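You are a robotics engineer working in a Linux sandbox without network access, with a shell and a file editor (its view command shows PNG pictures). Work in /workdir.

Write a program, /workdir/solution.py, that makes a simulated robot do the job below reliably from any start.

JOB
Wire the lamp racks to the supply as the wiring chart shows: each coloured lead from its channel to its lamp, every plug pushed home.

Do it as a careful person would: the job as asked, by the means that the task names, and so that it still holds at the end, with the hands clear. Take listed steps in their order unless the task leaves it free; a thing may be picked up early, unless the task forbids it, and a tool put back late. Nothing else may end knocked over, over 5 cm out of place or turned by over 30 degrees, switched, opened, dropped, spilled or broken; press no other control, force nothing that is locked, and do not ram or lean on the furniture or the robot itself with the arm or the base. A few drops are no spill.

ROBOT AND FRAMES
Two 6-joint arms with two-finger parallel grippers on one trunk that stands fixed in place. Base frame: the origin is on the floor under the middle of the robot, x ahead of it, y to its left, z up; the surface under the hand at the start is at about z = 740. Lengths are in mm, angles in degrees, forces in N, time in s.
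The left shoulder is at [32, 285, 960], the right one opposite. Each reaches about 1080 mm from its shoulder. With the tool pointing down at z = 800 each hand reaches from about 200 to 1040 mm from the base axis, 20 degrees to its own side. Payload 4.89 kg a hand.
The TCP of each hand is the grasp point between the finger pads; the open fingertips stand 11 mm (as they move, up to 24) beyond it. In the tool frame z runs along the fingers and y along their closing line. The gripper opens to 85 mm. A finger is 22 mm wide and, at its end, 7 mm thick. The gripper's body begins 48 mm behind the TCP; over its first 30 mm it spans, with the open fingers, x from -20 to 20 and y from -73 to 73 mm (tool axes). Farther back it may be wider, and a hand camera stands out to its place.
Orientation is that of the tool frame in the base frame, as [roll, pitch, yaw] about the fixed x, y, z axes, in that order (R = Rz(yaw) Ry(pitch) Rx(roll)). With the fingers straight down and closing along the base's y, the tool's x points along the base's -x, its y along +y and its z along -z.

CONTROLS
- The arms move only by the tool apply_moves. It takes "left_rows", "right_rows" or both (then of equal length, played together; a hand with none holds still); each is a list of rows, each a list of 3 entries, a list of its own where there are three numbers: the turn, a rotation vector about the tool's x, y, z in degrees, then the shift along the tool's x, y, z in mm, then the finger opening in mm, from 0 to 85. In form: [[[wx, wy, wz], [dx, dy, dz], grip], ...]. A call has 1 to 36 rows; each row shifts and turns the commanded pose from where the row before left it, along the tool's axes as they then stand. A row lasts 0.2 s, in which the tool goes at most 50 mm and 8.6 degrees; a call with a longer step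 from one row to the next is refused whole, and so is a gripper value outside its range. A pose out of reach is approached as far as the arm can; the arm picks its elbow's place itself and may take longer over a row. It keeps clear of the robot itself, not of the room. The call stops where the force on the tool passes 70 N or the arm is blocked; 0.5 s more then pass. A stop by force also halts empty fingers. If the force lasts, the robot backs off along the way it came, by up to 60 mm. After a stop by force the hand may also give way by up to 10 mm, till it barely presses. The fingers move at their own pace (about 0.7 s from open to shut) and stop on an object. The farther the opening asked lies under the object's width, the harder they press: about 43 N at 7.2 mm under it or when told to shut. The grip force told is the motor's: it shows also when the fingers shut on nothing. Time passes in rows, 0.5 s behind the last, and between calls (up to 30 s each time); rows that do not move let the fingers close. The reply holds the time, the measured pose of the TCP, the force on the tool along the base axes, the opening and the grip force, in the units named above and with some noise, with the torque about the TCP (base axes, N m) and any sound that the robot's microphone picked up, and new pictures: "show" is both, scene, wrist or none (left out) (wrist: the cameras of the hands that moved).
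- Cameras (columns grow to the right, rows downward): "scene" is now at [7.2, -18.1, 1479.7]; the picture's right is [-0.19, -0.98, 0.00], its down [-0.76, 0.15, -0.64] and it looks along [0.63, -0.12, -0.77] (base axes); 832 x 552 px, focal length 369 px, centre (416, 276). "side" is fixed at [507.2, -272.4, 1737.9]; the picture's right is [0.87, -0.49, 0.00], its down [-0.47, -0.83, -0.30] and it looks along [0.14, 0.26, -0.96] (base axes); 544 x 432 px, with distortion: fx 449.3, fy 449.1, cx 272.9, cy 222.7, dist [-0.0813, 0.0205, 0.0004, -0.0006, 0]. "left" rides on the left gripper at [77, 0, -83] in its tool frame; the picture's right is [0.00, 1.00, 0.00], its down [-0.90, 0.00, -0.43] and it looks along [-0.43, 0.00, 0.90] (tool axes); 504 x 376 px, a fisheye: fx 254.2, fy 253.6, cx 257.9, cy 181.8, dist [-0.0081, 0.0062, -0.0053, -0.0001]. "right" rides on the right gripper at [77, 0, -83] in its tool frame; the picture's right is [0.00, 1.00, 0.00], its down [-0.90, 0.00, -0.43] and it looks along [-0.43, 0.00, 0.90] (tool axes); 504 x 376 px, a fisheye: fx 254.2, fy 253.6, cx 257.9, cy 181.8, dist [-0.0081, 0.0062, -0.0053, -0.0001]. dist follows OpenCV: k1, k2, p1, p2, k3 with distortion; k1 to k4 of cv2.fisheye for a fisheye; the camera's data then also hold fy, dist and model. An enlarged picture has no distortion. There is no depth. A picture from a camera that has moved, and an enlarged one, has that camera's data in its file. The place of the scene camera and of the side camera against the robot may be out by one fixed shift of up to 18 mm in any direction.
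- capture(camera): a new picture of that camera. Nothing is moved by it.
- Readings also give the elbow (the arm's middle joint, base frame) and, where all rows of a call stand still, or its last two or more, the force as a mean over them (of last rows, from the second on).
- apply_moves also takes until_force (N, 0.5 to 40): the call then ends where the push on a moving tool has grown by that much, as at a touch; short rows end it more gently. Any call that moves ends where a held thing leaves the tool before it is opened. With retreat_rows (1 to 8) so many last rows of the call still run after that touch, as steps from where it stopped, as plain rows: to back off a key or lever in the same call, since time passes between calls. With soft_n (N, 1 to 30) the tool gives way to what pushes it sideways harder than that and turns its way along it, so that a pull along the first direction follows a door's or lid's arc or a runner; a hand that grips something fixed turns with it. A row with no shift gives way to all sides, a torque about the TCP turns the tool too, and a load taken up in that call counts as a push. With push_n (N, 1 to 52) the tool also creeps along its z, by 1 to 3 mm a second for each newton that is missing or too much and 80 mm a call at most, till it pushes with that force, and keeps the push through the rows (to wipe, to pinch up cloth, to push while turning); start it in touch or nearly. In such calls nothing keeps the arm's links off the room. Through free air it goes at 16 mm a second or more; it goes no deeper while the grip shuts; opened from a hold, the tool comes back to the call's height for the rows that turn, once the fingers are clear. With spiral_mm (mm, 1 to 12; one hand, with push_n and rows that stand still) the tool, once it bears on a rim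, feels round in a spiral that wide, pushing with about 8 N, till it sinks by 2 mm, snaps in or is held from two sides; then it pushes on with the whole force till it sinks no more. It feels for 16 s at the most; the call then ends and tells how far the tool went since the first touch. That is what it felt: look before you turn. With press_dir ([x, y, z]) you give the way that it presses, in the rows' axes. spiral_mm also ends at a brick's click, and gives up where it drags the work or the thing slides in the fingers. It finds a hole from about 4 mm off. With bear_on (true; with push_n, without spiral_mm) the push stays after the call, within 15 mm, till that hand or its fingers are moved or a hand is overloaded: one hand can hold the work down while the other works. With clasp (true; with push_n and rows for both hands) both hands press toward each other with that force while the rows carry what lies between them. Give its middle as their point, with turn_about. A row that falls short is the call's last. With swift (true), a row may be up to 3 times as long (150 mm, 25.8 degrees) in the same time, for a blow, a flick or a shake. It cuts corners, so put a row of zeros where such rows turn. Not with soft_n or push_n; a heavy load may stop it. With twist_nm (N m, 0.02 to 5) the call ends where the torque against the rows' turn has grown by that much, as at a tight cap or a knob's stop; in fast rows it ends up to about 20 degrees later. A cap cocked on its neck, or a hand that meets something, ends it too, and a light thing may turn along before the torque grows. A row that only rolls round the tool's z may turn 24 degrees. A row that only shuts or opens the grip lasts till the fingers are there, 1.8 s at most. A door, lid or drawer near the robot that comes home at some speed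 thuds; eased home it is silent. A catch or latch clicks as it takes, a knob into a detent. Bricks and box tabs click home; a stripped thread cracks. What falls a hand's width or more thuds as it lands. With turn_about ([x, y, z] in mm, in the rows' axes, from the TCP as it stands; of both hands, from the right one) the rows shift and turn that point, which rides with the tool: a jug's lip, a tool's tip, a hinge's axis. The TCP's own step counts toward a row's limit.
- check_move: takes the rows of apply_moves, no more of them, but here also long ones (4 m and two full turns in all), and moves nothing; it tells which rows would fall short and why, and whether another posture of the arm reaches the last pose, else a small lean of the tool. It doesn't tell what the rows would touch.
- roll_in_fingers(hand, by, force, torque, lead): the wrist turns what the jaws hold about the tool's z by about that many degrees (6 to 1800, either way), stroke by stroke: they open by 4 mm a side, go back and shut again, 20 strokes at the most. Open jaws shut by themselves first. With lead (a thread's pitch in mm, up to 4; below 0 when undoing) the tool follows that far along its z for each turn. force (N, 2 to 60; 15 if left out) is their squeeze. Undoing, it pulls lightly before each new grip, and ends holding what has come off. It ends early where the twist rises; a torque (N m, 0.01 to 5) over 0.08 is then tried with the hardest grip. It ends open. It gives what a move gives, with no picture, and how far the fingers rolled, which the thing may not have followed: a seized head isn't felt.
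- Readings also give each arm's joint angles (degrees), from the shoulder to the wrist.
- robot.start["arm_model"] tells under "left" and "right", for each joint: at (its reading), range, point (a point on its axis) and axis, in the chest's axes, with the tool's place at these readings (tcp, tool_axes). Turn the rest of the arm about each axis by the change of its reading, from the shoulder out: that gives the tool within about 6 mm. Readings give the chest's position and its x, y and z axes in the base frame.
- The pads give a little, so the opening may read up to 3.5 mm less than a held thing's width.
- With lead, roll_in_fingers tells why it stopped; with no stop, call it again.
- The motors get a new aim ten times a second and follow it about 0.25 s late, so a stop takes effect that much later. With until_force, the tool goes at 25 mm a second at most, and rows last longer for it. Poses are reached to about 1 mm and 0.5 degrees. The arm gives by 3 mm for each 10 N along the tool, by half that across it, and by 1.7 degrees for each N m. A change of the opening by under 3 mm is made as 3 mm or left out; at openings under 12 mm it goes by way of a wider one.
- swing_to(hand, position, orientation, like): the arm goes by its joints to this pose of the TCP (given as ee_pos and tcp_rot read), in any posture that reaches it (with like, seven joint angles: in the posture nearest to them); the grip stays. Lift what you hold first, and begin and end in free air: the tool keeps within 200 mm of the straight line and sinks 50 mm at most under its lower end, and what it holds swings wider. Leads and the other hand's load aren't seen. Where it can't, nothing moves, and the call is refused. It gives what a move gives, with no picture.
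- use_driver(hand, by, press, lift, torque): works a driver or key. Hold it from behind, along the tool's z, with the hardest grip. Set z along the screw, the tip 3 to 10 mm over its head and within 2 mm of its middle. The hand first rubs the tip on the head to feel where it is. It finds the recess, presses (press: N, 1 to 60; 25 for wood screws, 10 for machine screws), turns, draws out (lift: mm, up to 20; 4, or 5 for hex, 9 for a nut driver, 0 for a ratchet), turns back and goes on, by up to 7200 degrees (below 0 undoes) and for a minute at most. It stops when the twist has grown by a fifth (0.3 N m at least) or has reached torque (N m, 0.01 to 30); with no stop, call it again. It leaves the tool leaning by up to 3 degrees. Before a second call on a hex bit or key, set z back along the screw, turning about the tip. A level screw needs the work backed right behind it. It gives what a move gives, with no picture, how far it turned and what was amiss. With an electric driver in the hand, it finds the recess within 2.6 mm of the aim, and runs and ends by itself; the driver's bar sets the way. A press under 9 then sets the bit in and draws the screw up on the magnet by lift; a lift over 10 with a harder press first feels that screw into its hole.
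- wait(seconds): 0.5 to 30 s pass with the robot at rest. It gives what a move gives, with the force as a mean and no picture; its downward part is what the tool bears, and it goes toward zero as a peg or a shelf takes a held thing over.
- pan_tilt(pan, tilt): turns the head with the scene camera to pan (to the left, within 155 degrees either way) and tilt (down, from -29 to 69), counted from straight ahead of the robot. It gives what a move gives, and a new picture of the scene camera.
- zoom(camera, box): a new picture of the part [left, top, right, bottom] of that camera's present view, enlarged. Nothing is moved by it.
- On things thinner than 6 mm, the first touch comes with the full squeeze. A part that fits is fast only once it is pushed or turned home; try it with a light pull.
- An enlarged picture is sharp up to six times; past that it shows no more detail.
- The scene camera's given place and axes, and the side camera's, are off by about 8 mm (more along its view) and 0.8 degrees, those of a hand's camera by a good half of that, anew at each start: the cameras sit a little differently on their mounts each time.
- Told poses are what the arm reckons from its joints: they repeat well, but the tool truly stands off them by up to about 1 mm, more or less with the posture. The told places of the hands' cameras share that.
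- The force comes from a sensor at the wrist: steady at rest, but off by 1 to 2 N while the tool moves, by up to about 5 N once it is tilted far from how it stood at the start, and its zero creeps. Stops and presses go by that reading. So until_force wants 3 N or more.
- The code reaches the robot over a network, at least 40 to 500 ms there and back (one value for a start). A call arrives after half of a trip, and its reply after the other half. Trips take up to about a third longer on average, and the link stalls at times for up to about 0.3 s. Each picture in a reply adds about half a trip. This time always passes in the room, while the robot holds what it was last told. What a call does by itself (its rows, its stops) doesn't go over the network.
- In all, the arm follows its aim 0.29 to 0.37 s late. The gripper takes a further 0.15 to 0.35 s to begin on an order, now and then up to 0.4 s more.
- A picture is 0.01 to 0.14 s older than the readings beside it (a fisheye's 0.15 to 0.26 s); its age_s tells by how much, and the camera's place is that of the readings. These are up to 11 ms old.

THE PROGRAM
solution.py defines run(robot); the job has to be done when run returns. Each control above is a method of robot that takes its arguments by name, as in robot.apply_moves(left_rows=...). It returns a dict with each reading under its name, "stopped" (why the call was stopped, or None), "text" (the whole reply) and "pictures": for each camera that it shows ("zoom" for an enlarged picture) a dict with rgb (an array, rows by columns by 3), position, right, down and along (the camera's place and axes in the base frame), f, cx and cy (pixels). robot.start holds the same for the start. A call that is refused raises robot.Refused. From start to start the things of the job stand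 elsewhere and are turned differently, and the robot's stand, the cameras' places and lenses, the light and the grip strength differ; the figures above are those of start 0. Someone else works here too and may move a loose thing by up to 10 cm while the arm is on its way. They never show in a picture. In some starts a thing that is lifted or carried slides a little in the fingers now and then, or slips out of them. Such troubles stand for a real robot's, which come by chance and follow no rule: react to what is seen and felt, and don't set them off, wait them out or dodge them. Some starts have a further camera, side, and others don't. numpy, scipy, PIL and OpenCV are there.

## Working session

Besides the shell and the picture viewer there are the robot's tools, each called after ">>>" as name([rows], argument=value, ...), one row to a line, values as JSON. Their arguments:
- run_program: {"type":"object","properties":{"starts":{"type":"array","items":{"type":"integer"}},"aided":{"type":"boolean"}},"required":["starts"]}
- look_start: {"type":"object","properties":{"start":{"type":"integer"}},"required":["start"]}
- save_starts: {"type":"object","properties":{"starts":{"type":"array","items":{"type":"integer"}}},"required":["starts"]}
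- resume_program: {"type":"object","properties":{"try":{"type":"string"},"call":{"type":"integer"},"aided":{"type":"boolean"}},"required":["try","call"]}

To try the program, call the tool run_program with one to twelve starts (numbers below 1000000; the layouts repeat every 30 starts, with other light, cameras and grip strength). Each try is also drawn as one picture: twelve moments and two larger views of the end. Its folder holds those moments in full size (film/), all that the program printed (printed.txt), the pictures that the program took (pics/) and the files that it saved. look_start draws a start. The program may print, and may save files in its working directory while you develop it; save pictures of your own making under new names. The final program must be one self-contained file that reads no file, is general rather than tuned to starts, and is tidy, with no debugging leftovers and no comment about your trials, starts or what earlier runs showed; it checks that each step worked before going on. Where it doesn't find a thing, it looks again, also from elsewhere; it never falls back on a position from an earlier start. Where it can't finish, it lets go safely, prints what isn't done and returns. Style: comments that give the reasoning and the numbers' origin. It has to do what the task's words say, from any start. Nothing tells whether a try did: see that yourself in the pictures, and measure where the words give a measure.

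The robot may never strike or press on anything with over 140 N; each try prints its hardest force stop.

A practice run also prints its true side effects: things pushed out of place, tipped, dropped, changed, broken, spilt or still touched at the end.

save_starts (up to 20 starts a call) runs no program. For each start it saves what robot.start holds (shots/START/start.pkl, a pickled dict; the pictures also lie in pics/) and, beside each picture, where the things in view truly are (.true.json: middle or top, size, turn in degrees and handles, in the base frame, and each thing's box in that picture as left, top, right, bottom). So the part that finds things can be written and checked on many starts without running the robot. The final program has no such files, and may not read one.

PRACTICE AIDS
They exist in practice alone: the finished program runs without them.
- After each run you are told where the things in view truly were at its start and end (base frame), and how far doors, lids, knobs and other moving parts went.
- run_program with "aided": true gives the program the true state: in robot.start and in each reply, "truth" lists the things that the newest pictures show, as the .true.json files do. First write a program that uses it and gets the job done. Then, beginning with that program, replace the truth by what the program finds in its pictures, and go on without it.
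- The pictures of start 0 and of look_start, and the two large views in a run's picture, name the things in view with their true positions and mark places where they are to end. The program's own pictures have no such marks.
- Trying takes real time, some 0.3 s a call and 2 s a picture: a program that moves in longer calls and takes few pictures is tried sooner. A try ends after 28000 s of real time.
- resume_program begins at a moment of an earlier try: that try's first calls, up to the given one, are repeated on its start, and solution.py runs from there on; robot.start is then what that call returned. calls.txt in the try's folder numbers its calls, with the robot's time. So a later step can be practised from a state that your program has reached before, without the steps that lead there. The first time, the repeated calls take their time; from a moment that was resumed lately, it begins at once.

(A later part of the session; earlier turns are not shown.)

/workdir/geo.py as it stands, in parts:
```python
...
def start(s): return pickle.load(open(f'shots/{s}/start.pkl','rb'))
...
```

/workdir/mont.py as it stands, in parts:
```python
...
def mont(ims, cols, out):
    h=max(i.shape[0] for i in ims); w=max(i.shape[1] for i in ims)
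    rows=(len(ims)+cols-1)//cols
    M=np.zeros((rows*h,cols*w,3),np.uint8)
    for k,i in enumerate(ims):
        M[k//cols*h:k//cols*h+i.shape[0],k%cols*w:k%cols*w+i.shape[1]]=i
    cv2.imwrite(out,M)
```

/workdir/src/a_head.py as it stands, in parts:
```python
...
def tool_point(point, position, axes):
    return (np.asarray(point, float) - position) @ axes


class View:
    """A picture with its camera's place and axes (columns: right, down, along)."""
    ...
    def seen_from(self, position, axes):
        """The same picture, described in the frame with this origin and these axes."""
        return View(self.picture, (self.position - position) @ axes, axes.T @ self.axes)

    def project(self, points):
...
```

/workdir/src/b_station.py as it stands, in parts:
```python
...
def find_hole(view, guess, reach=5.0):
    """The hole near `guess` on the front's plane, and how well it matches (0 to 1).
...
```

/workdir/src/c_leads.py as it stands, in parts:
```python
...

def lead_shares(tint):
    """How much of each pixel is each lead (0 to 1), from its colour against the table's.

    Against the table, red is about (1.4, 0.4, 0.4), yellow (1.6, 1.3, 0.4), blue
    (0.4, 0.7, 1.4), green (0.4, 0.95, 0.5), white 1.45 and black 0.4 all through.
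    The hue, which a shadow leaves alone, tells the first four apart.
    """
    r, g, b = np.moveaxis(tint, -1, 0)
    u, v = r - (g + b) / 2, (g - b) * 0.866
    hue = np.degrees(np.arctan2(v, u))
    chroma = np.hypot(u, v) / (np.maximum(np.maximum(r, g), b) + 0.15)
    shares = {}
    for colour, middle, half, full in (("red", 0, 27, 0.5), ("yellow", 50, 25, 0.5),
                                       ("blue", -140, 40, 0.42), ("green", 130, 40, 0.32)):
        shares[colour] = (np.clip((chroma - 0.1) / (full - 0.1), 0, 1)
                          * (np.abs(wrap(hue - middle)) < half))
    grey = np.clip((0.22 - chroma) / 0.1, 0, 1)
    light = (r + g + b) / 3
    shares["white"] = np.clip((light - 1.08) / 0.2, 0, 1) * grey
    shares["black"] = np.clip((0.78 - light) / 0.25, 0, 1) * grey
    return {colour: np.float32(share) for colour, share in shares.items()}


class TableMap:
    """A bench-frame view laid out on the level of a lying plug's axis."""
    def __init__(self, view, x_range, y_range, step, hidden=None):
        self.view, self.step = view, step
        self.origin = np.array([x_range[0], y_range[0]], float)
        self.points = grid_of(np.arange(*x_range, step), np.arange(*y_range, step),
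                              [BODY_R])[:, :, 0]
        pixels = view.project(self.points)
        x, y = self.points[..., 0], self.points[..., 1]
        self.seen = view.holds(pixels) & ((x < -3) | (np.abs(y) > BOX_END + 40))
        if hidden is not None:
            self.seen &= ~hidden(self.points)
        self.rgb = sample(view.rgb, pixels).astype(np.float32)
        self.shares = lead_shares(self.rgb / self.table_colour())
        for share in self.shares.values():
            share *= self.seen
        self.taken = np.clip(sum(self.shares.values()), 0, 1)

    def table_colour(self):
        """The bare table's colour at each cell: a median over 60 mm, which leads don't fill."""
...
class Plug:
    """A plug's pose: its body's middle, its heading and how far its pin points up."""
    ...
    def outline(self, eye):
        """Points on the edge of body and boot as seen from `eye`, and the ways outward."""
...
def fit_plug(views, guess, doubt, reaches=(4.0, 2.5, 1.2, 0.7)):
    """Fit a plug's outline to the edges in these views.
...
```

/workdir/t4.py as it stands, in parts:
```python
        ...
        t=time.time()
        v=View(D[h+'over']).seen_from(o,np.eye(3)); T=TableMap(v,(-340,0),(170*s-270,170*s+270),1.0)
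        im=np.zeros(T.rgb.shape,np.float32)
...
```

View /workdir/start0/pics/000_scene.png

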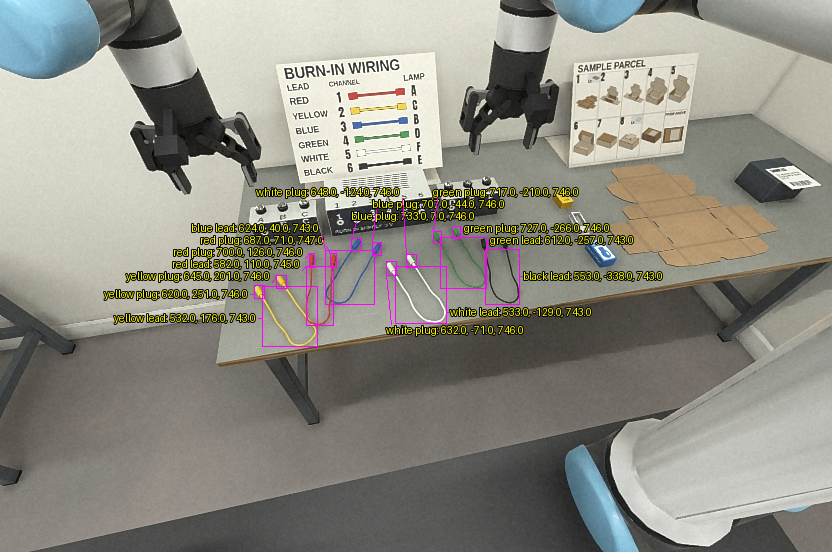

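```bash
cd /workdir && cat solution.py | tail -60; cat t2.py; cat mont.py; python3 -c "
import pickle,glob,numpy as np
from mont import mont
ims=[]
for f in sorted(glob.glob('runs/00[89]_start*/D.pkl'))[:4]:
    D=pickle.load(open(f,'rb'))
    ims+=[D['leftover']['rgb'],D['rightover']['rgb']]
mont(ims,4,'v/a.png')
"
```

```text
        if r['stopped'] or 'push_n' in kw or 'soft_n' in kw: s.sync(h)
        else: s.cmd[h]=(np.array(p1,float),s.cmd[h][1] if R1 is None else R1)
        return r
    def extra(s):
        return [l for l in s.last['text'].split('\n') if not l.startswith(('left_','right_','time','chest','head pan','left joints','right joints'))]
def find_rings(rgb):
    g=cv2.GaussianBlur(cv2.cvtColor(rgb,cv2.COLOR_RGB2GRAY),(0,0),0.7)
    found=[]
    for t in range(50,230,12):
        cs,hi=cv2.findContours((g>t).astype(np.uint8),cv2.RETR_CCOMP,cv2.CHAIN_APPROX_NONE)
        if hi is None: continue
        for c,hh in zip(cs,hi[0]):
            if hh[3]<0 or len(c)<10: continue
            o=cs[hh[3]]
            if len(o)<24 or len(o)>600: continue
            (x,y),(a,b),an=cv2.fitEllipse(o); (xi,yi),(ai,bi),_=cv2.fitEllipse(c)
            if not(0.3<np.sqrt(ai*bi/(a*b+1e-9))<0.58) or np.hypot(x-xi,y-yi)>0.08*max(a,b) or min(a,b)<0.3*max(a,b): continue
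            ca,sa=np.cos(np.radians(an)),np.sin(np.radians(an)); q=o[:,0]-[x,y]
            r=np.hypot((q@[ca,sa])/(a/2),(q@[-sa,ca])/(b/2))
            if np.abs(r-1).max()*min(a,b)/2>1.0: continue
            found.append((x,y,a,b,xi,yi,ai,bi))
    out=[]; found=np.array(found).reshape(-1,8)
    while len(found):
        m=np.hypot(*(found[:,:2]-found[0,:2]).T)<4
        if m.sum()>=2: out.append(np.median(found[m],0))
        found=found[~m]
    return np.array(out).reshape(-1,8)
def ray(p,uv):
    uv=np.asarray(uv,float)
    d=((uv[...,0:1]-p['cx'])/p['f'])*p['right']+((uv[...,1:2]-p['cy'])/p['f'])*p['down']+p['along']
    return d/np.linalg.norm(d,axis=-1,keepdims=True)
def zoom_on(robot,cam,pic,pts):
    uv=project(pic,pts); H,W=pic['rgb'].shape[:2]
    lo=np.clip(uv.min(0),0,[W-2,H-2]); hi=np.clip(uv.max(0),1,[W,H])
    return robot.zoom(camera=cam,box=[int(lo[0]),int(lo[1]),int(hi[0]),int(hi[1])])['pictures']['zoom']
def run(robot):
    b=Bot2(robot); D={}
    for h,s in(('left',1),('right',-1)): b.go(h,[430,520*s,1020],toolR(0,0),step=50)
    r=robot.pan_tilt(pan=0,tilt=44); sc=r['pictures']['scene']; D['scene']=sc; D['truth']=r.get('truth')
    P=[]
    for k,(y0,y1) in enumerate(((-480,60),(-60,480))):
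        z=zoom_on(robot,'scene',sc,[[x,y,787] for x in(600,980) for y in(y0,y1)]); D[f'half{k}']=z
        for q in find_rings(z['rgb']):
            d=ray(z,q[:2]); p=z['position']+d*(787.3-z['position'][2])/d[2]
            if 13<max(q[2:4])*(p-z['position'])@z['along']/z['f']<23 and all(np.linalg.norm(p-o)>15 for o in P): P.append(p)
    P=np.array(P); P=P[np.argsort(-P[:,1])]; D['P']=P
    k=np.polyfit(P[:,1],P[:,0],1); yaw=-np.degrees(np.arctan(k[0])); c=P.mean(0); c[2]=740
    S=Rot.from_euler('z',yaw,degrees=True).as_matrix(); W=lambda *p: c+S@np.array(p,float)
    print(len(P),c,round(yaw,1),((P-c)@S)[:,:2].T.round(0))
    D['c']=c;D['yaw']=yaw
    D['chart']=zoom_on(robot,'scene',sc,[W(x,y,z) for x,z in((130,70),(260,380)) for y in(-230,230)])
    D['leads']=zoom_on(robot,'scene',sc,[W(x,y,0) for x in(0,-330) for y in(-420,420)])
    for h,s in(('left',1),('right',-1)):
        b.go(h,W(-110,170*s,260),toolR(yaw,-10),hold=2,step=50); b.show(h)
        D[h+'over']=robot.zoom(camera=h,box=[108,0,408,300])['pictures']['zoom']; D[h+'over_r']=dict(b.last,pictures=None)
        for k,(x,y,z,dy,lean) in enumerate(((-70,150,130,0,20),(-70,170,110,-35,15),(-70,90,110,35,15))):
            b.go(h,W(x,y*s,z),toolR(yaw+dy*s,lean),hold=2,step=50)
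            D[h+str(k)]=robot.zoom(camera=h,box=[128,70,388,330])['pictures']['zoom']; D[h+str(k)+'_r']=dict(b.last,pictures=None)
        b.go(h,[430,520*s,1020],toolR(0,0),step=50)
    pickle.dump(D,open('D.pkl','wb'))
from ba0 import *
import glob
YS=np.array([305,250,195,110,66,22,-22,-66,-110,-195,-250,-305.])
for f in sorted(glob.glob('runs/00[89]_start*/D.pkl')):
  D=pickle.load(open(f,'rb')); s=int(f.split('start')[1].split('/')[0]); S0=pickle.load(open(f'shots/{s}/start.pkl','rb'))
  for h in('left','right'):
    out=[]
    def tool(l): return np.array(l[h+'_ee_pos']),Rot.from_euler('xyz',l[h+'_tcp_rot'],degrees=True).as_matrix()
    p0,R0=tool(S0); q=S0['pictures'][h]; mo=R0.T@(q['position']-p0); mR=R0.T@np.array([q['right'],q['down'],q['along']]).T
    obs=[]
    for k in('0','1','2','over'):
        p=D[h+k]
        for r in find_rings(p['rgb']):
            d=ray(p,r[:2]); P=p['position']+d*(787-p['position'][2])/d[2]; j=np.argmin(abs(P[1]-D['c'][1]-YS))
            if abs(P[0]-D['c'][0])<45: obs.append((p,D[h+k+'_r'],j,r))
    for mode in(0,1):
        def cam(p,l,x):
            o,C=p['position'],np.array([p['right'],p['down'],p['along']]).T
            if mode: t,R=tool(l); o=t+R@mo; C=R@mR
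            C2=C@Rot.from_rotvec(x[3:6],degrees=True).as_matrix()
            return dict(p,position=o+C@x[:3],right=C2[:,0],down=C2[:,1],along=C2[:,2])
        def res(x):
            a=np.radians(x[9]); P=x[6:9]+YS[:,None]*[-np.sin(a),np.cos(a),0]
            return np.concatenate([project(cam(p,l,x),P[j])-q[:2] for p,l,j,q in obs]+[x[:3]/4*.5,x[3:6]/.4*.5])
        r=least_squares(res,np.r_[np.zeros(6),D['c'][:2],787,0],loss='soft_l1')
        out.append(f"{np.std(r.fun[:2*len(obs)]):.2f} {r.x[6:].round(1)}")
    print(s,h,len(obs),*out,r.x[:6].round(1),mo.round(1))
import cv2, numpy as np, sys
def mont(ims, cols, out):
    h=max(i.shape[0] for i in ims); w=max(i.shape[1] for i in ims)
    rows=(len(ims)+cols-1)//cols
    M=np.zeros((rows*h,cols*w,3),np.uint8)
    for k,i in enumerate(ims):
        M[k//cols*h:k//cols*h+i.shape[0],k%cols*w:k%cols*w+i.shape[1]]=i
    cv2.imwrite(out,M)
```

View /workdir/v/a.png

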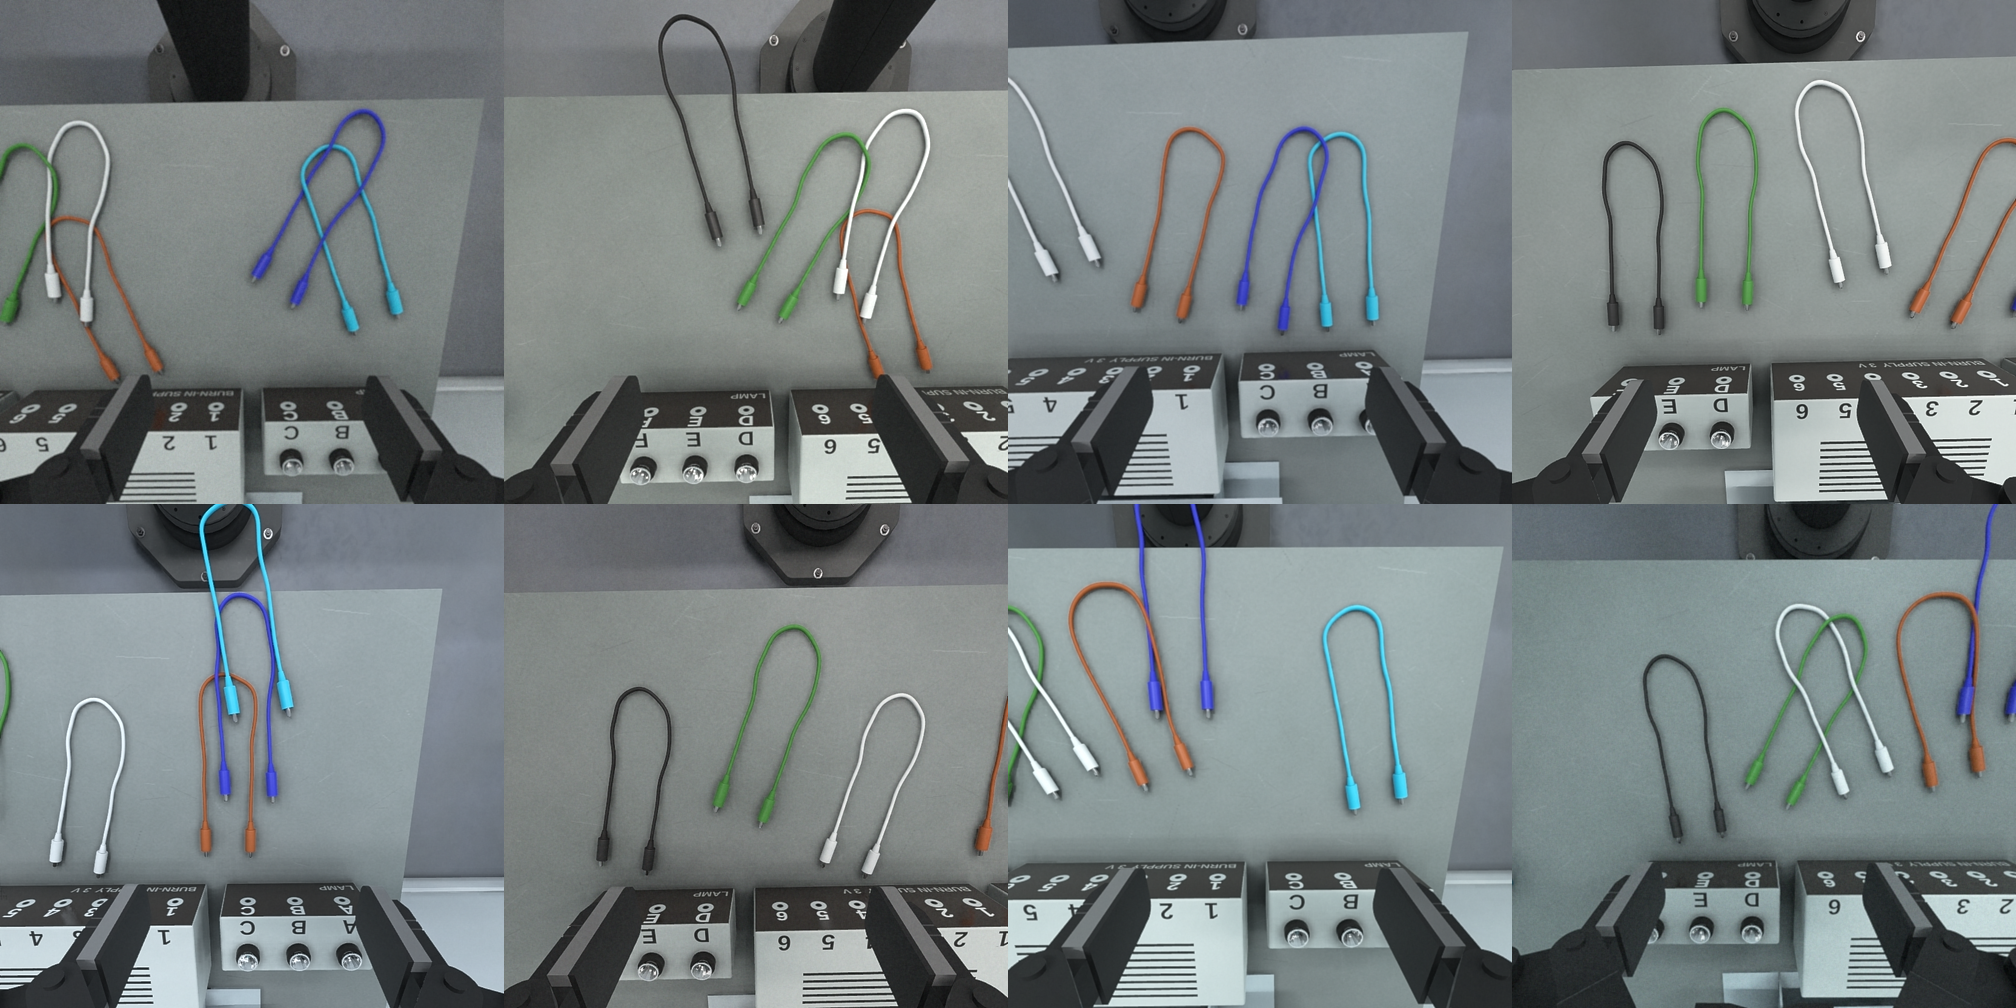

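```bash
cd /workdir && cat > mont.py <<'E'
import cv2, numpy as np, sys
def mont(ims, cols, out, rgb=True):
    h=max(i.shape[0] for i in ims); w=max(i.shape[1] for i in ims)
    rows=(len(ims)+cols-1)//cols
    M=np.zeros((rows*h,cols*w,3),np.uint8)
    for k,i in enumerate(ims):
        M[k//cols*h:k//cols*h+i.shape[0],k%cols*w:k%cols*w+i.shape[1]]=i
    cv2.imwrite(out,M[...,::-1] if rgb else M)
E
cat > t5.py <<'E'
import pickle,glob,time
from mont import mont
exec(''.join(open(f'src/{n}.py').read() for n in('a_head','b_station','c_leads')))
np.set_printoptions(precision=2,suppress=True,linewidth=200)
ims=[]
for f in sorted(glob.glob('runs/00[89]_start*/D.pkl')):
    D=pickle.load(open(f,'rb'))
    c=D['c']
    v=View(D['rightover']).seen_from(np.r_[c[:2],740],np.eye(3)); T=TableMap(v,(-290,-20),(-440,100),1.0)
    tint=T.rgb/T.table_colour(); light=tint.mean(2)
    b=cv2.blur(T.shares['black'],(11,11)); b[:, 380:]=0
    b[-25:]=0
    i,j=np.unravel_index(np.argmax(b),b.shape)
    i=np.clip(i,25,len(b)-26); j=np.clip(j,25,b.shape[1]-26)
    print(f[5:-6],T.points[i,j],(light[i,j-14:j+15]*100).astype(int))
    ims.append(cv2.resize(np.uint8(T.rgb[i-25:i+25,j-25:j+25]),None,fx=6,fy=6,interpolation=cv2.INTER_CUBIC))
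mont(ims,5,'v/a.png')
E
python3 t5.py
```

```text
008_start15 [-182.  -213.     6.5] [87 85 83 80 76 73 71 61 39 33 37 41 48 58 65 64 61 56 46 38 45 64 80 81 82 85 88 93 97]
008_start4 [ -88.  -353.     6.5] [96 95 92 90 88 88 84 69 40 42 44 47 50 50 48 47 44 41 38 35 36 46 53 55 58 68 77 84 88]
009_start19 [ -54.  -360.     6.5] [99 96 93 90 89 90 76 54 42 47 48 48 48 47 46 45 43 39 37 32 34 44 58 57 62 69 77 85 87]
009_start20 [ -73.  -223.     6.5] [103 101  98  94  92  91  90  80  59  46  43  46  49  53  55  55  54  49  43  43  56  76  86  90  92  93  95 101 104]
009_start22 [-179.  -228.     6.5] [93 91 89 87 82 78 76 73 58 43 37 40 46 54 59 59 58 53 46 41 47 64 73 76 79 82 86 90 92]
009_start24 [-216.  -171.     6.5] [95 91 86 81 76 73 71 62 47 36 36 41 48 58 65 66 63 58 50 45 50 63 66 58 59 68 73 77 84]
009_start29 [-211.  -295.     6.5] [94 90 87 85 85 85 81 58 38 36 45 54 57 55 51 50 45 39 31 32 42 54 58 61 69 77 81 87 91]
009_start3 [ -54.  -353.     6.5] [51 47 47 50 55 62 66 69 69 66 61 55 48 43 40 40 42 45 51 58 65 70 74 79 84 88 93 96 98]
009_start7 [ -80.  -162.     6.5] [90 86 81 76 73 73 72 61 40 31 33 38 42 45 49 51 55 55 51 44 39 53 73 86 88 88 90 93 95]
009_start8 [ -97.  -299.     6.5] [95 92 89 85 83 80 75 65 49 42 43 47 49 51 50 48 46 43 40 39 45 53 60 66 70 77 82 86 90]
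```

View /workdir/v/a.png

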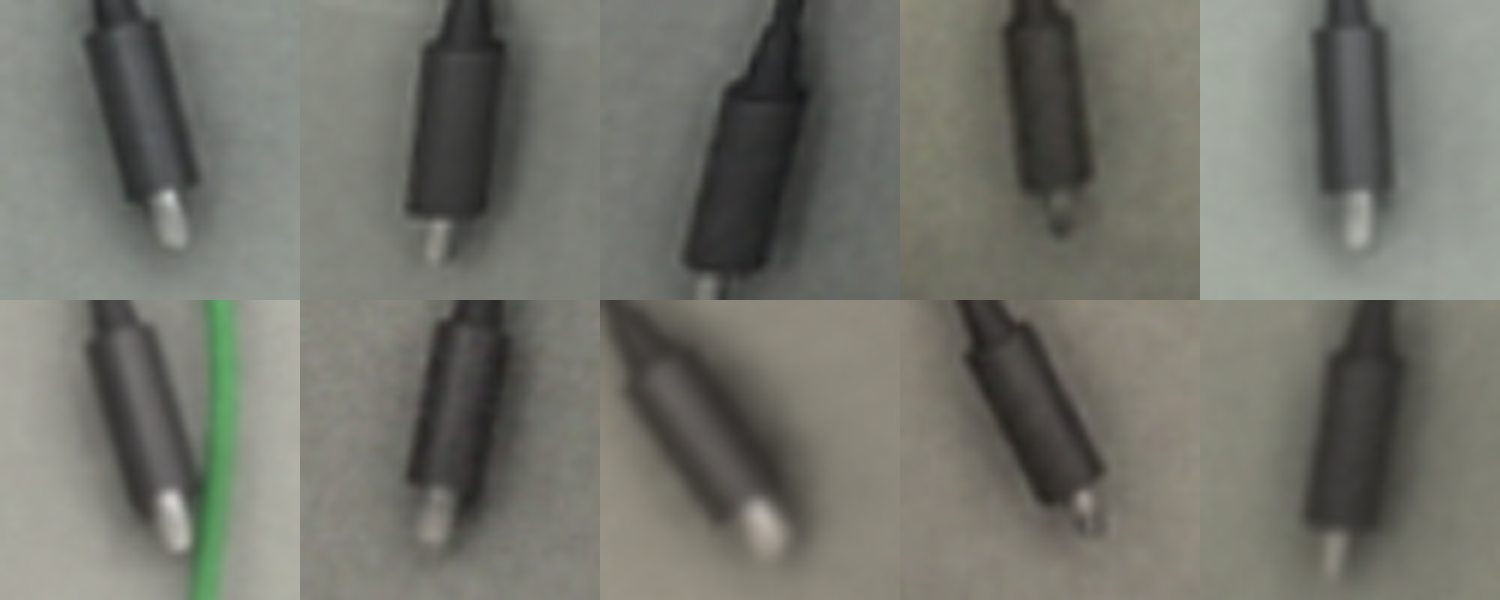

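```bash
cd /workdir && python3 - <<'E'
import re
s=open('src/c_leads.py').read()
s=s.replace('def lead_shares(tint):','def lead_shares(tint, step):')
s=s.replace('''    shares["black"] = np.clip((0.78 - light) / 0.25, 0, 1) * grey
''','''    # A black plug's sheen reaches 0.7 and is as light as a shadow beside a plug;
    # only the sheen has dark on both sides.
    dark = np.float32(np.clip((0.63 - light) / 0.12, 0, 1) * grey)
    disc = cv2.getStructuringElement(cv2.MORPH_ELLIPSE, (int(10 / step) | 1,) * 2)
    shares["black"] = (cv2.morphologyEx(dark, cv2.MORPH_CLOSE, disc)
                       * np.clip((0.82 - light) / 0.1, 0, 1) * grey)
''')
s=s.replace('lead_shares(self.rgb / self.table_colour())','lead_shares(self.rgb / self.table_colour(), step)')
open('src/c_leads.py','w').write(s)
E
sed -i 's/(-340,0)/(-305,0)/; s/mont(ims\[:16\],4,.v\/a.png.)/mont(ims[:16],4,"v\/a.png",False)/' t4.py; python3 t4.py | cut -d']' -f2
python3 - <<'E'
import pickle,numpy as np,json,glob
from mont import mont
D=pickle.load(open('runs/005_start0/D.pkl','rb'))
for k,(h,r,p,b) in enumerate(D): print(k,h,r[h+'_ee_pos'],r[h+'_tcp_rot'],r[h+'_opening'],b)
mont([d[2]['rgb'] for d in D][:8],4,'v/b.png')
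zs=[];ys={}
for s in range(30):
    for t in json.load(open(glob.glob(f'shots/{s}/pics/*scene*.true.json')[0])) if True else []:
        pass
print(str(json.load(open(glob.glob(f'shots/0/pics/*scene*.true.json')[0])))[:600])
E
```

```text
 red.98,.98 yel.95,.94 blu.93,.83,.66 gre.70,.67,.60,.60 whi.00,.00,.63 t0.9| blu.98,.92 gre.99,.98 whi.00,.00 bla.00,.99,.61 t0.6|
 red.98,.98 yel.96,.95 blu.99,.99 whi.00,.00 t0.7| blu.98,.79 gre.98,.97 whi.99,.99,.75 bla.99,.97 t0.6|
 red.99,.99,.61 yel.98,.98 blu.99,.99 whi.00,.78 t0.7| blu.63,.61 gre.99,.99 whi.00,.00 bla.96,.91 t0.6|
 red.99,.98 yel.97,.94 blu.99,.99,.63 gre.66 whi.00,.68,.62 t1.0| red.99,.61 blu.99,.96 gre.95,.94 whi.99,.98 bla.98,.96 t0.8|
 red.99,.98 yel.95,.95 blu.00,.99,.72,.69 gre.67 whi.00,.00,.84 t0.8| blu.98,.93,.60 gre.96,.95 whi.99,.99 bla.99,.95 t0.8|
 red.97,.97 yel.96,.95 blu.99,.99 whi.00,.00 t0.7| blu.94,.64 gre.95,.94 whi.00,.00 bla.97,.96 t0.6|
 red.99,.99 yel.98,.98 blu.00,.99 whi.98,.72 t0.6| blu.97,.88,.69 gre.95,.95,.74 whi.00,.99 bla.99,.98 t0.8|
 red.99,.98 yel.98,.96 blu.99,.99 whi.00,.00 t0.7| blu.87 gre.96,.95 whi.00,.00 bla.99,.98,.63 t0.6|
 red.97,.96 yel.96,.96 blu.98,.98 whi.00,.00 t0.7| blu.98,.94,.68 gre.98,.97 whi.00,.00 bla.00,.99 t0.6|
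 red.99,.98 yel.96,.96,.63 blu.98,.94 whi.67,.63 t0.6| red.86 blu.94,.90 gre.96,.96 whi.00,.00 bla.00,.99 t0.8|
0 left [692.0, 126.3, 814.3] [-179.8, 11.8, 178.0] 27.8 [178, 120, 338, 280]
1 left [692.5, 126.3, 767.3] [179.6, 11.7, 177.9] 27.8 [198, 150, 318, 270]
2 left [692.5, 126.4, 767.4] [-179.8, 12.2, 178.0] 12.9 [198, 150, 318, 270]
3 left [692.1, 126.6, 817.0] [-179.8, 12.2, 178.0] 12.9 [198, 150, 318, 270]
4 left [736.3, 233.5, 808.3] [179.7, 11.9, -180.0] 12.9 [198, 150, 318, 270]
5 left [745.0, 233.1, 807.2] [-179.8, 11.8, -179.8] 12.9 [198, 150, 318, 270]
6 left [749.9, 234.0, 808.2] [-179.8, 11.6, -179.8] 12.9 [198, 150, 318, 270]
7 left [754.4, 234.3, 807.9] [179.8, 11.5, -179.7] 12.9 [198, 150, 318, 270]
8 left [764.5, 234.4, 808.7] [-179.9, 12.3, 180.0] 12.9 [198, 150, 318, 270]
9 left [763.4, 228.8, 806.9] [-179.2, 13.3, 179.5] 24.8 [198, 150, 318, 270]
10 left [742.4, 232.4, 876.5] [-179.4, 12.0, 180.0] 24.4 [128, 70, 388, 330]
11 left [687.1, 75.9, 813.3] [179.5, 12.0, 140.3] 28.5 [178, 120, 338, 280]
12 left [686.2, 75.0, 766.5] [180.0, 12.3, 139.9] 28.5 [198, 150, 318, 270]
13 left [686.2, 74.8, 766.7] [179.8, 11.6, 140.3] 12.9 [198, 150, 318, 270]
14 left [685.2, 74.9, 817.2] [-180.0, 12.3, 139.9] 12.9 [198, 150, 318, 270]
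15 left [736.6, 39.0, 807.3] [-179.9, 12.0, 179.9] 12.9 [198, 150, 318, 270]
16 left [745.5, 38.1, 806.7] [-179.9, 12.0, 179.9] 12.9 [198, 150, 318, 270]
17 left [749.6, 38.6, 806.6] [179.6, 11.9, -179.7] 12.9 [198, 150, 318, 270]
18 left [757.1, 39.6, 807.9] [180.0, 12.4, -179.9] 12.9 [198, 150, 318, 270]
19 left [763.3, 39.4, 806.2] [179.9, 11.6, -179.9] 12.9 [198, 150, 318, 270]
20 left [762.7, 33.7, 805.1] [-179.2, 13.1, 179.6] 24.8 [198, 150, 318, 270]
21 left [743.2, 37.2, 876.6] [-179.6, 12.0, 179.8] 24.4 [128, 70, 388, 330]
{'time_s': 0.0, 'things': [{'name': 'red lead', 'centre': [582.0, 110.0, 745.0], 'corners': [[679.0, 127.0, 746.0], [510.0, 134.0, 746.0], [505.0, 101.0, 745.0], [665.0, 74.0, 747.0]], 'top_z': 747.0, 'box': [306, 266, 333, 325]}, {'name': 'red plug', 'centre': [700.0, 126.0, 746.0], 'size': [13.0, 13.0, 48.0], 'yaw': -92.0, 'tilt': 90, 'foot_top_z': [740.0, 753.0], 'box': [309, 253, 314, 267]}, {'name': 'red plug', 'centre': [687.0, 71.0, 747.0], 'size': [13.0, 13.0, 48.0], 'yaw': -100.0, 'tilt': 89, 'foot_top_z': [740.0, 754.0], 'box': [330, 253, 336, 267]}, {'name': 'yellow lead', 'centre':
```

View /workdir/v/b.png

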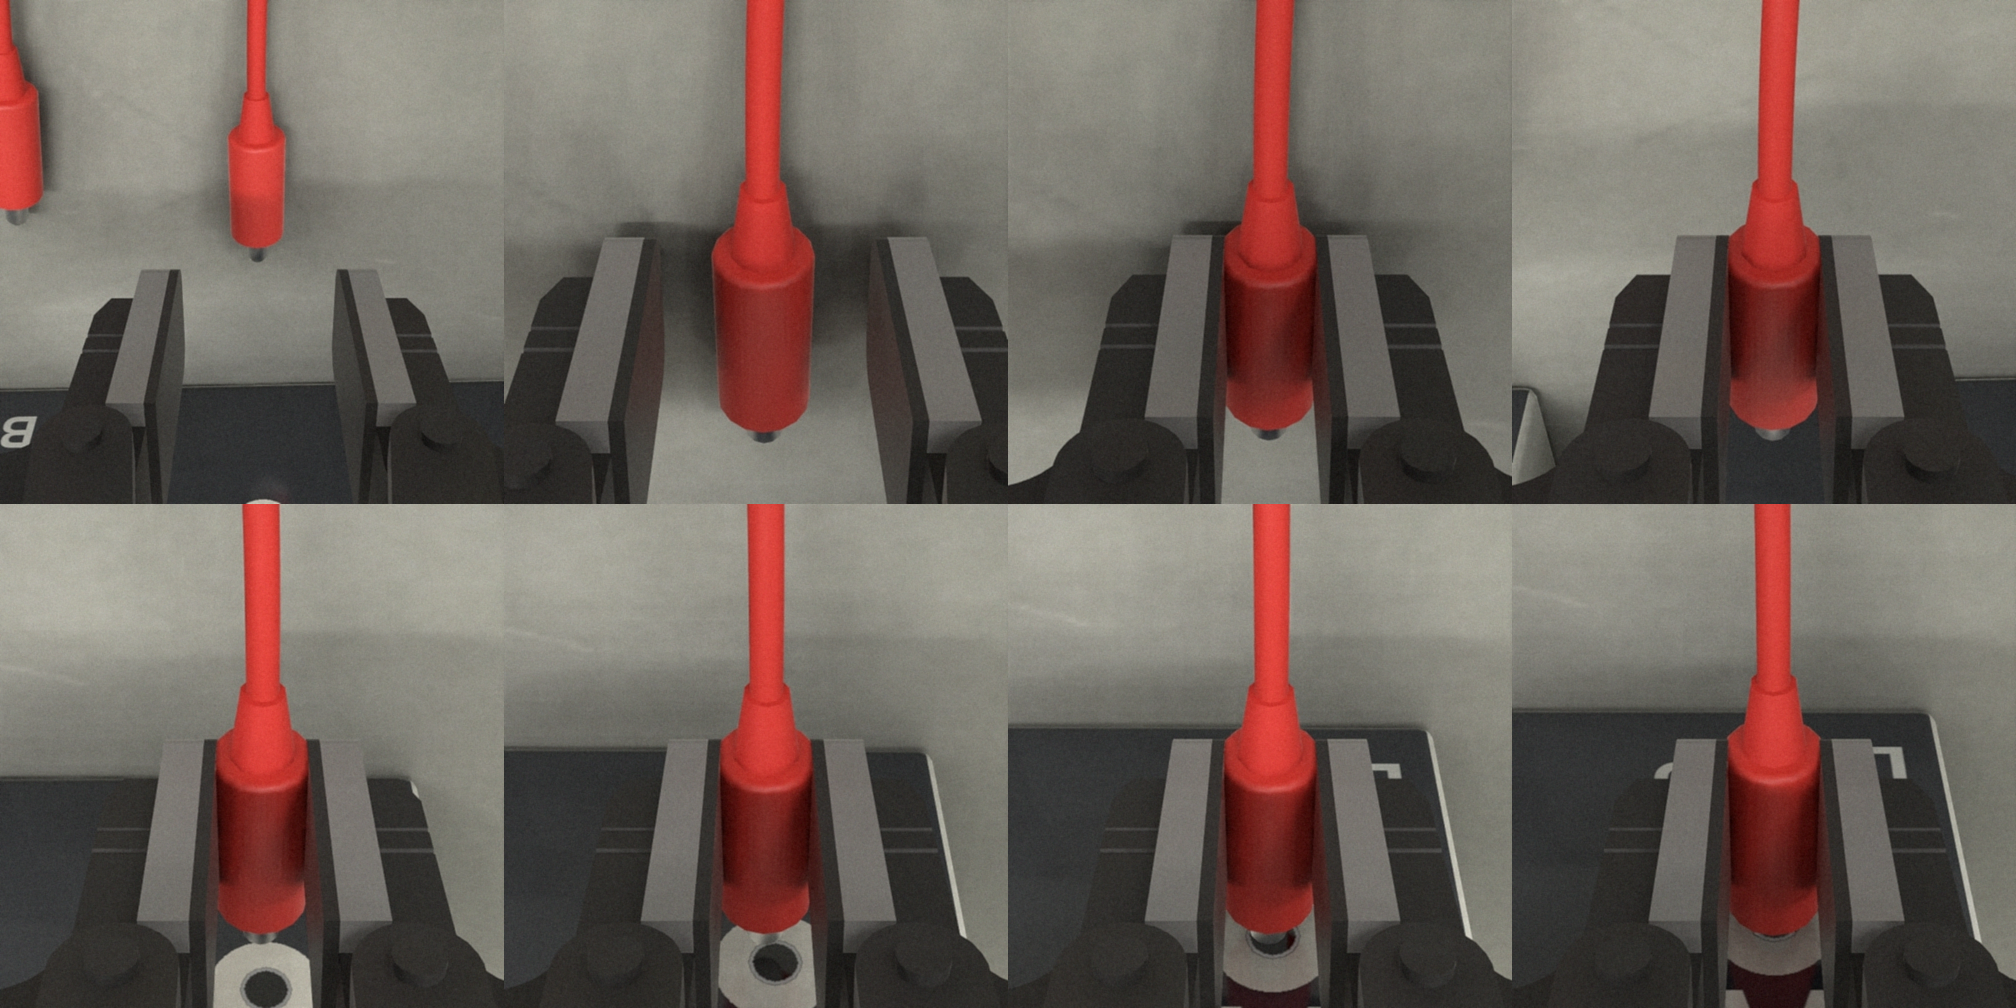

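```bash
cd /workdir && cat > t6.py <<'E'
import pickle,glob,time
from mont import mont
exec(''.join(open(f'src/{n}.py').read() for n in('a_head','b_station','c_leads')))
np.set_printoptions(precision=2,suppress=True,linewidth=200)
D=pickle.load(open('runs/005_start0/D.pkl','rb'))
S0=pickle.load(open('shots/0/start.pkl','rb'))
def tool(l,h='left'): return np.array(l[h+'_ee_pos']),Rotation.from_euler('xyz',l[h+'_tcp_rot'],degrees=True).as_matrix()
cam=View(S0['pictures']['left']).seen_from(*tool(S0)); print(cam.position,cam.axes, S0['pictures']['left'].keys())
cal=pickle.load(open('cal_left.pkl','rb')); print(cal)
ims=[]
for k,(h,r,p,b) in enumerate(D):
    t,R=tool(r)
    C=cam.axes@Rotation.from_rotvec(cal[3:6],degrees=True).as_matrix(); o=cam.position+cam.axes@cal[:3]
    v=View(p,t+R@o-[780,0,740],R@C)
    line=f"{k} {t} F{r['left_force']} "
    if k in(1,2,3,4,5,6,7,8,12,13,14,15,16,17,18,19):
        yaw=np.degrees(np.arctan2(-R[1,0],-R[0,0]))
        g=Plug('red',t+R@[-5,0,19.5]-[780,0,740],yaw,0)
        t0=time.time(); q=fit_plug([v],g,(3,1,1,1,4)); 
        line+=f"{tool_point(q.point+[780,0,740],t,R)} z{q.point[2]:.1f} yaw{q.yaw-yaw:.1f} pitch{q.pitch:.1f} sc{q.score:.2f} {time.time()-t0:.2f}"
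        im=v.rgb.copy()
        for u in v.project(q.outline(v.position)[0]): cv2.circle(im,tuple(np.int32(u)),2,(0,255,255),-1)
        if k in(4,5,15,16):
            hh,sc=find_hole(v,np.array([0,t[1],47.7])); line+=f' hole {hh} {sc:.2f}'; cv2.circle(im,tuple(np.int32(v.project(hh))),2,(0,255,0),-1)
        ims.append(im[100:,130:400])
    print(line)
mont(ims[:8],8,'v/b.png')
E
python3 t6.py
```

```text
[ 77.8  -0.7 -82.2] [[-0.   -0.9  -0.43]
 [ 1.   -0.   -0.  ]
 [ 0.   -0.43  0.9 ]] dict_keys(['position', 'right', 'down', 'along', 'f', 'cx', 'cy', 'fy', 'dist', 'model', 'age_s', 'rgb'])
[-1.01  2.44 -4.44  0.45 -0.16  0.02]
0 [692.  126.3 814.3] F[-1.0, 0.5, 0.5] 
1 [692.5 126.3 767.3] F[-0.8, 0.5, 0.4] [-0.99 -1.19 19.62] z8.3 yaw0.4 pitch-4.4 sc1.00 0.06
2 [692.5 126.4 767.4] F[-0.2, 0.8, 0.4] [-0.41 -0.93 19.28] z8.6 yaw0.0 pitch-4.5 sc0.58 0.06
3 [692.1 126.6 817. ] F[-0.7, 0.3, 0.0] [-1.21 -0.92 19.55] z58.2 yaw0.0 pitch-6.5 sc0.66 0.06
4 [736.3 233.5 808.3] F[-0.3, 1.0, -0.8] [-1.36 -0.94 19.58] z49.4 yaw-0.0 pitch-7.5 sc0.71 0.06 hole [  0.  233.5  46.5] 0.87
5 [745.  233.1 807.2] F[-0.6, 0.2, -0.6] [-1.3  -0.92 19.57] z48.3 yaw-0.1 pitch-7.6 sc0.66 0.05 hole [  0.  233.7  46.5] 0.88
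6 [749.9 234.  808.2] F[-3.4, 0.7, 0.4] [-1.25 -0.92 19.6 ] z49.3 yaw-0.1 pitch-7.6 sc0.68 0.05
7 [754.4 234.3 807.9] F[-21.0, 7.6, 4.8] [-0.32 -0.91 19.31] z49.0 yaw-0.0 pitch-3.2 sc0.61 0.05
8 [764.5 234.4 808.7] F[-36.0, 18.6, 9.2] [-0.6  -0.61 18.96] z50.3 yaw-0.0 pitch1.4 sc0.29 0.05
9 [763.4 228.8 806.9] F[0.4, 4.8, 3.5] 
10 [742.4 232.4 876.5] F[-0.3, 1.0, 0.5] 
11 [687.1  75.9 813.3] F[-1.0, 0.9, 0.4] 
12 [686.2  75.  766.5] F[-0.2, 1.0, 0.6] [-2.12 -0.64 20.64] z6.8 yaw-0.4 pitch-2.0 sc0.97 0.05
13 [686.2  74.8 766.7] F[-0.3, 0.8, 0.4] [-2.03 -1.02 20.17] z7.3 yaw0.2 pitch-4.5 sc0.55 0.05
14 [685.2  74.9 817.2] F[-0.5, 0.7, 0.4] [-2.13 -0.96 20.12] z58.0 yaw0.1 pitch-4.5 sc0.61 0.05
15 [736.6  39.  807.3] F[0.2, -0.1, 1.0] [-1.32 -0.9  19.35] z48.7 yaw-0.2 pitch-4.3 sc0.74 0.05 hole [ 0.   38.85 46.5 ] 0.79
16 [745.5  38.1 806.7] F[-0.9, 0.0, 0.0] [-1.37 -0.95 19.5 ] z47.9 yaw-0.0 pitch-4.2 sc0.71 0.05 hole [ 0.   38.55 46.65] 0.83
17 [749.6  38.6 806.6] F[-4.3, 1.1, 0.6] [-1.28 -0.9  19.31] z48.0 yaw-0.1 pitch-4.6 sc0.71 0.05
18 [757.1  39.6 807.9] F[-13.2, 8.6, 4.3] [-1.45 -0.96 19.47] z49.2 yaw0.2 pitch-4.1 sc0.71 0.06
19 [763.3  39.4 806.2] F[-36.7, 21.2, 13.0] [ 1.71 -0.86 18.93] z47.3 yaw0.1 pitch-1.0 sc0.79 0.05
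20 [762.7  33.7 805.1] F[-1.3, 4.2, 1.6] 
21 [743.2  37.2 876.6] F[0.3, 0.9, 0.0] 
```

View /workdir/v/b.png

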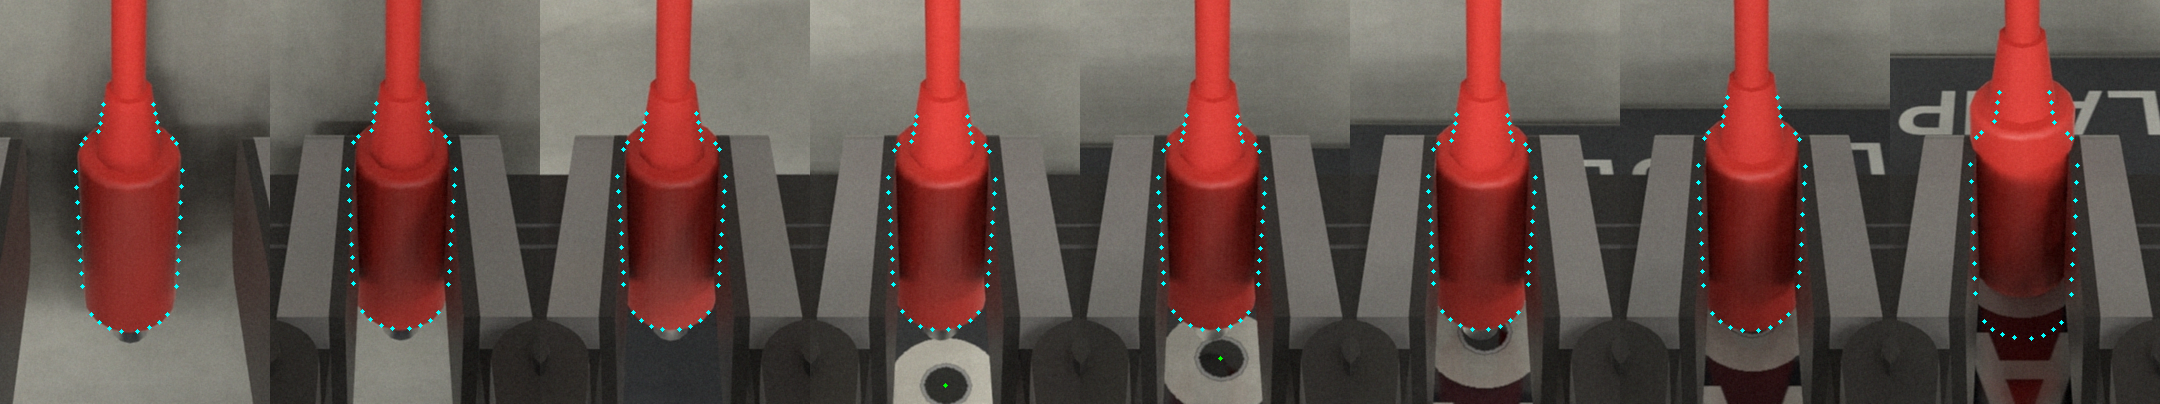

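```bash
cd /workdir && df -h . | tail -1; ls runs/005_start0 runs/005_start0/pics | head -30; head -20 runs/005_start0/calls.txt | cut -c1-200; python3 - <<'E'
import pickle
D=pickle.load(open('runs/005_start0/D.pkl','rb'))
print(D[8][1]['text']); print(D[8][1].keys())
import json,glob,numpy as np
ys={}
for s in range(30):
    for f in glob.glob(f'shots/{s}/pics/*scene*.true.json'):
        for t in json.load(open(f))['things']:
            if 'plug' in t['name'] or t['name']=='black lead': ys.setdefault(t['name'],[]).append(t['centre'])
for k,v in ys.items(): v=np.array(v); print(k,len(v),v.min(0),v.max(0))
E
```

```text
/dev/vda        252G  1.9G   80G   3% /
runs/005_start0:
D.pkl
calls.txt
film
film.png
pics
printed.txt
solution.py

runs/005_start0/pics:
000_left.json
000_left.png
000_right.json
000_right.png
000_scene.json
000_scene.png
000_side.json
000_side.png
002_zoom.json
002_zoom.png
007_zoom.json
007_zoom.png
010_zoom.json
010_zoom.png
012_zoom.json
012_zoom.png
013_scene.json
013_scene.png
014_zoom.json
014_zoom.png
1 3.4 s apply_moves
2 3.7 s zoom
3 5.6 s apply_moves
4 7.4 s apply_moves
5 8.9 s apply_moves
6 9.3 s zoom
7 11.6 s apply_moves
8 11.9 s zoom
9 13.9 s apply_moves
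10 14.2 s zoom
11 17.1 s apply_moves
12 17.6 s zoom
13 19.5 s apply_moves
14 19.8 s zoom
15 21.7 s apply_moves
16 23.4 s apply_moves
17 23.7 s zoom
18 25.6 s apply_moves
19 27.3 s apply_moves
20 29.0 s apply_moves
time: 36.3
left_ee_pos: [764.5, 234.4, 808.7]
left_tcp_rot: [-179.9, 12.3, 180.0]
left_force: [-36.0, 18.6, 9.2]
left_mean force: [-35.8, 18.51, 9.35]
left_wrist_torque: [0.3, 0.65, 0.32]
left_opening: 12.9
left_gripper_force: 42.6
left_joint angles: [4.5, 40.4, 0.0, 91.2, 143.7, 90.9, 4.3]
left_elbow: [333.9, 392.0, 1284.0]
right_ee_pos: [544.2, -262.5, 1120.4]
right_tcp_rot: [-180.0, 0.1, -180.0]
right_force: [0.2, 0.3, -0.2]
right_mean force: [0.28, 0.29, -0.15]
right_wrist_torque: [-0.04, 0.04, 0.01]
right_opening: 85.1
right_gripper_force: 0.2
right_joint angles: [2.7, 0.1, 0.0, 93.3, 93.4, 90.0, 2.7]
right_elbow: [60.0, -413.1, 1385.0]
left joints allow a turn about the tool's z of: [180.0, -170.0]
chest position: [-0.9, 0.2, 960.2]
chest axes: [[1.0, 0.0, 0.0011], [0.0, 1.0, -0.0003], [-0.0011, 0.0003, 1.0]]
head pan, tilt: [-11.0, 50.3]
dict_keys(['stopped', 'text', 'time', 'left_ee_pos', 'left_tcp_rot', 'left_force', 'left_mean force', 'left_wrist_torque', 'left_opening', 'left_gripper_force', 'left_joint angles', 'left_elbow', 'right_ee_pos', 'right_tcp_rot', 'right_force', 'right_mean force', 'right_wrist_torque', 'right_opening', 'right_gripper_force', 'right_joint angles', 'right_elbow', "left joints allow a turn about the tool's z of", 'chest position', 'chest axes', 'head pan, tilt', 'truth', 'pictures'])
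red plug 60 [470.  12. 746.] [835. 299. 747.]
yellow plug 60 [514.  93. 746.] [834. 433. 747.]
blue plug 60 [ 587. -102.  746.] [838. 181. 746.]
green plug 60 [ 501. -334.  746.] [814. -25. 747.]
white plug 60 [ 489. -236.  746.] [854.  60. 747.]
black lead 30 [ 311. -484.  741.] [ 733. -147.  744.]
```

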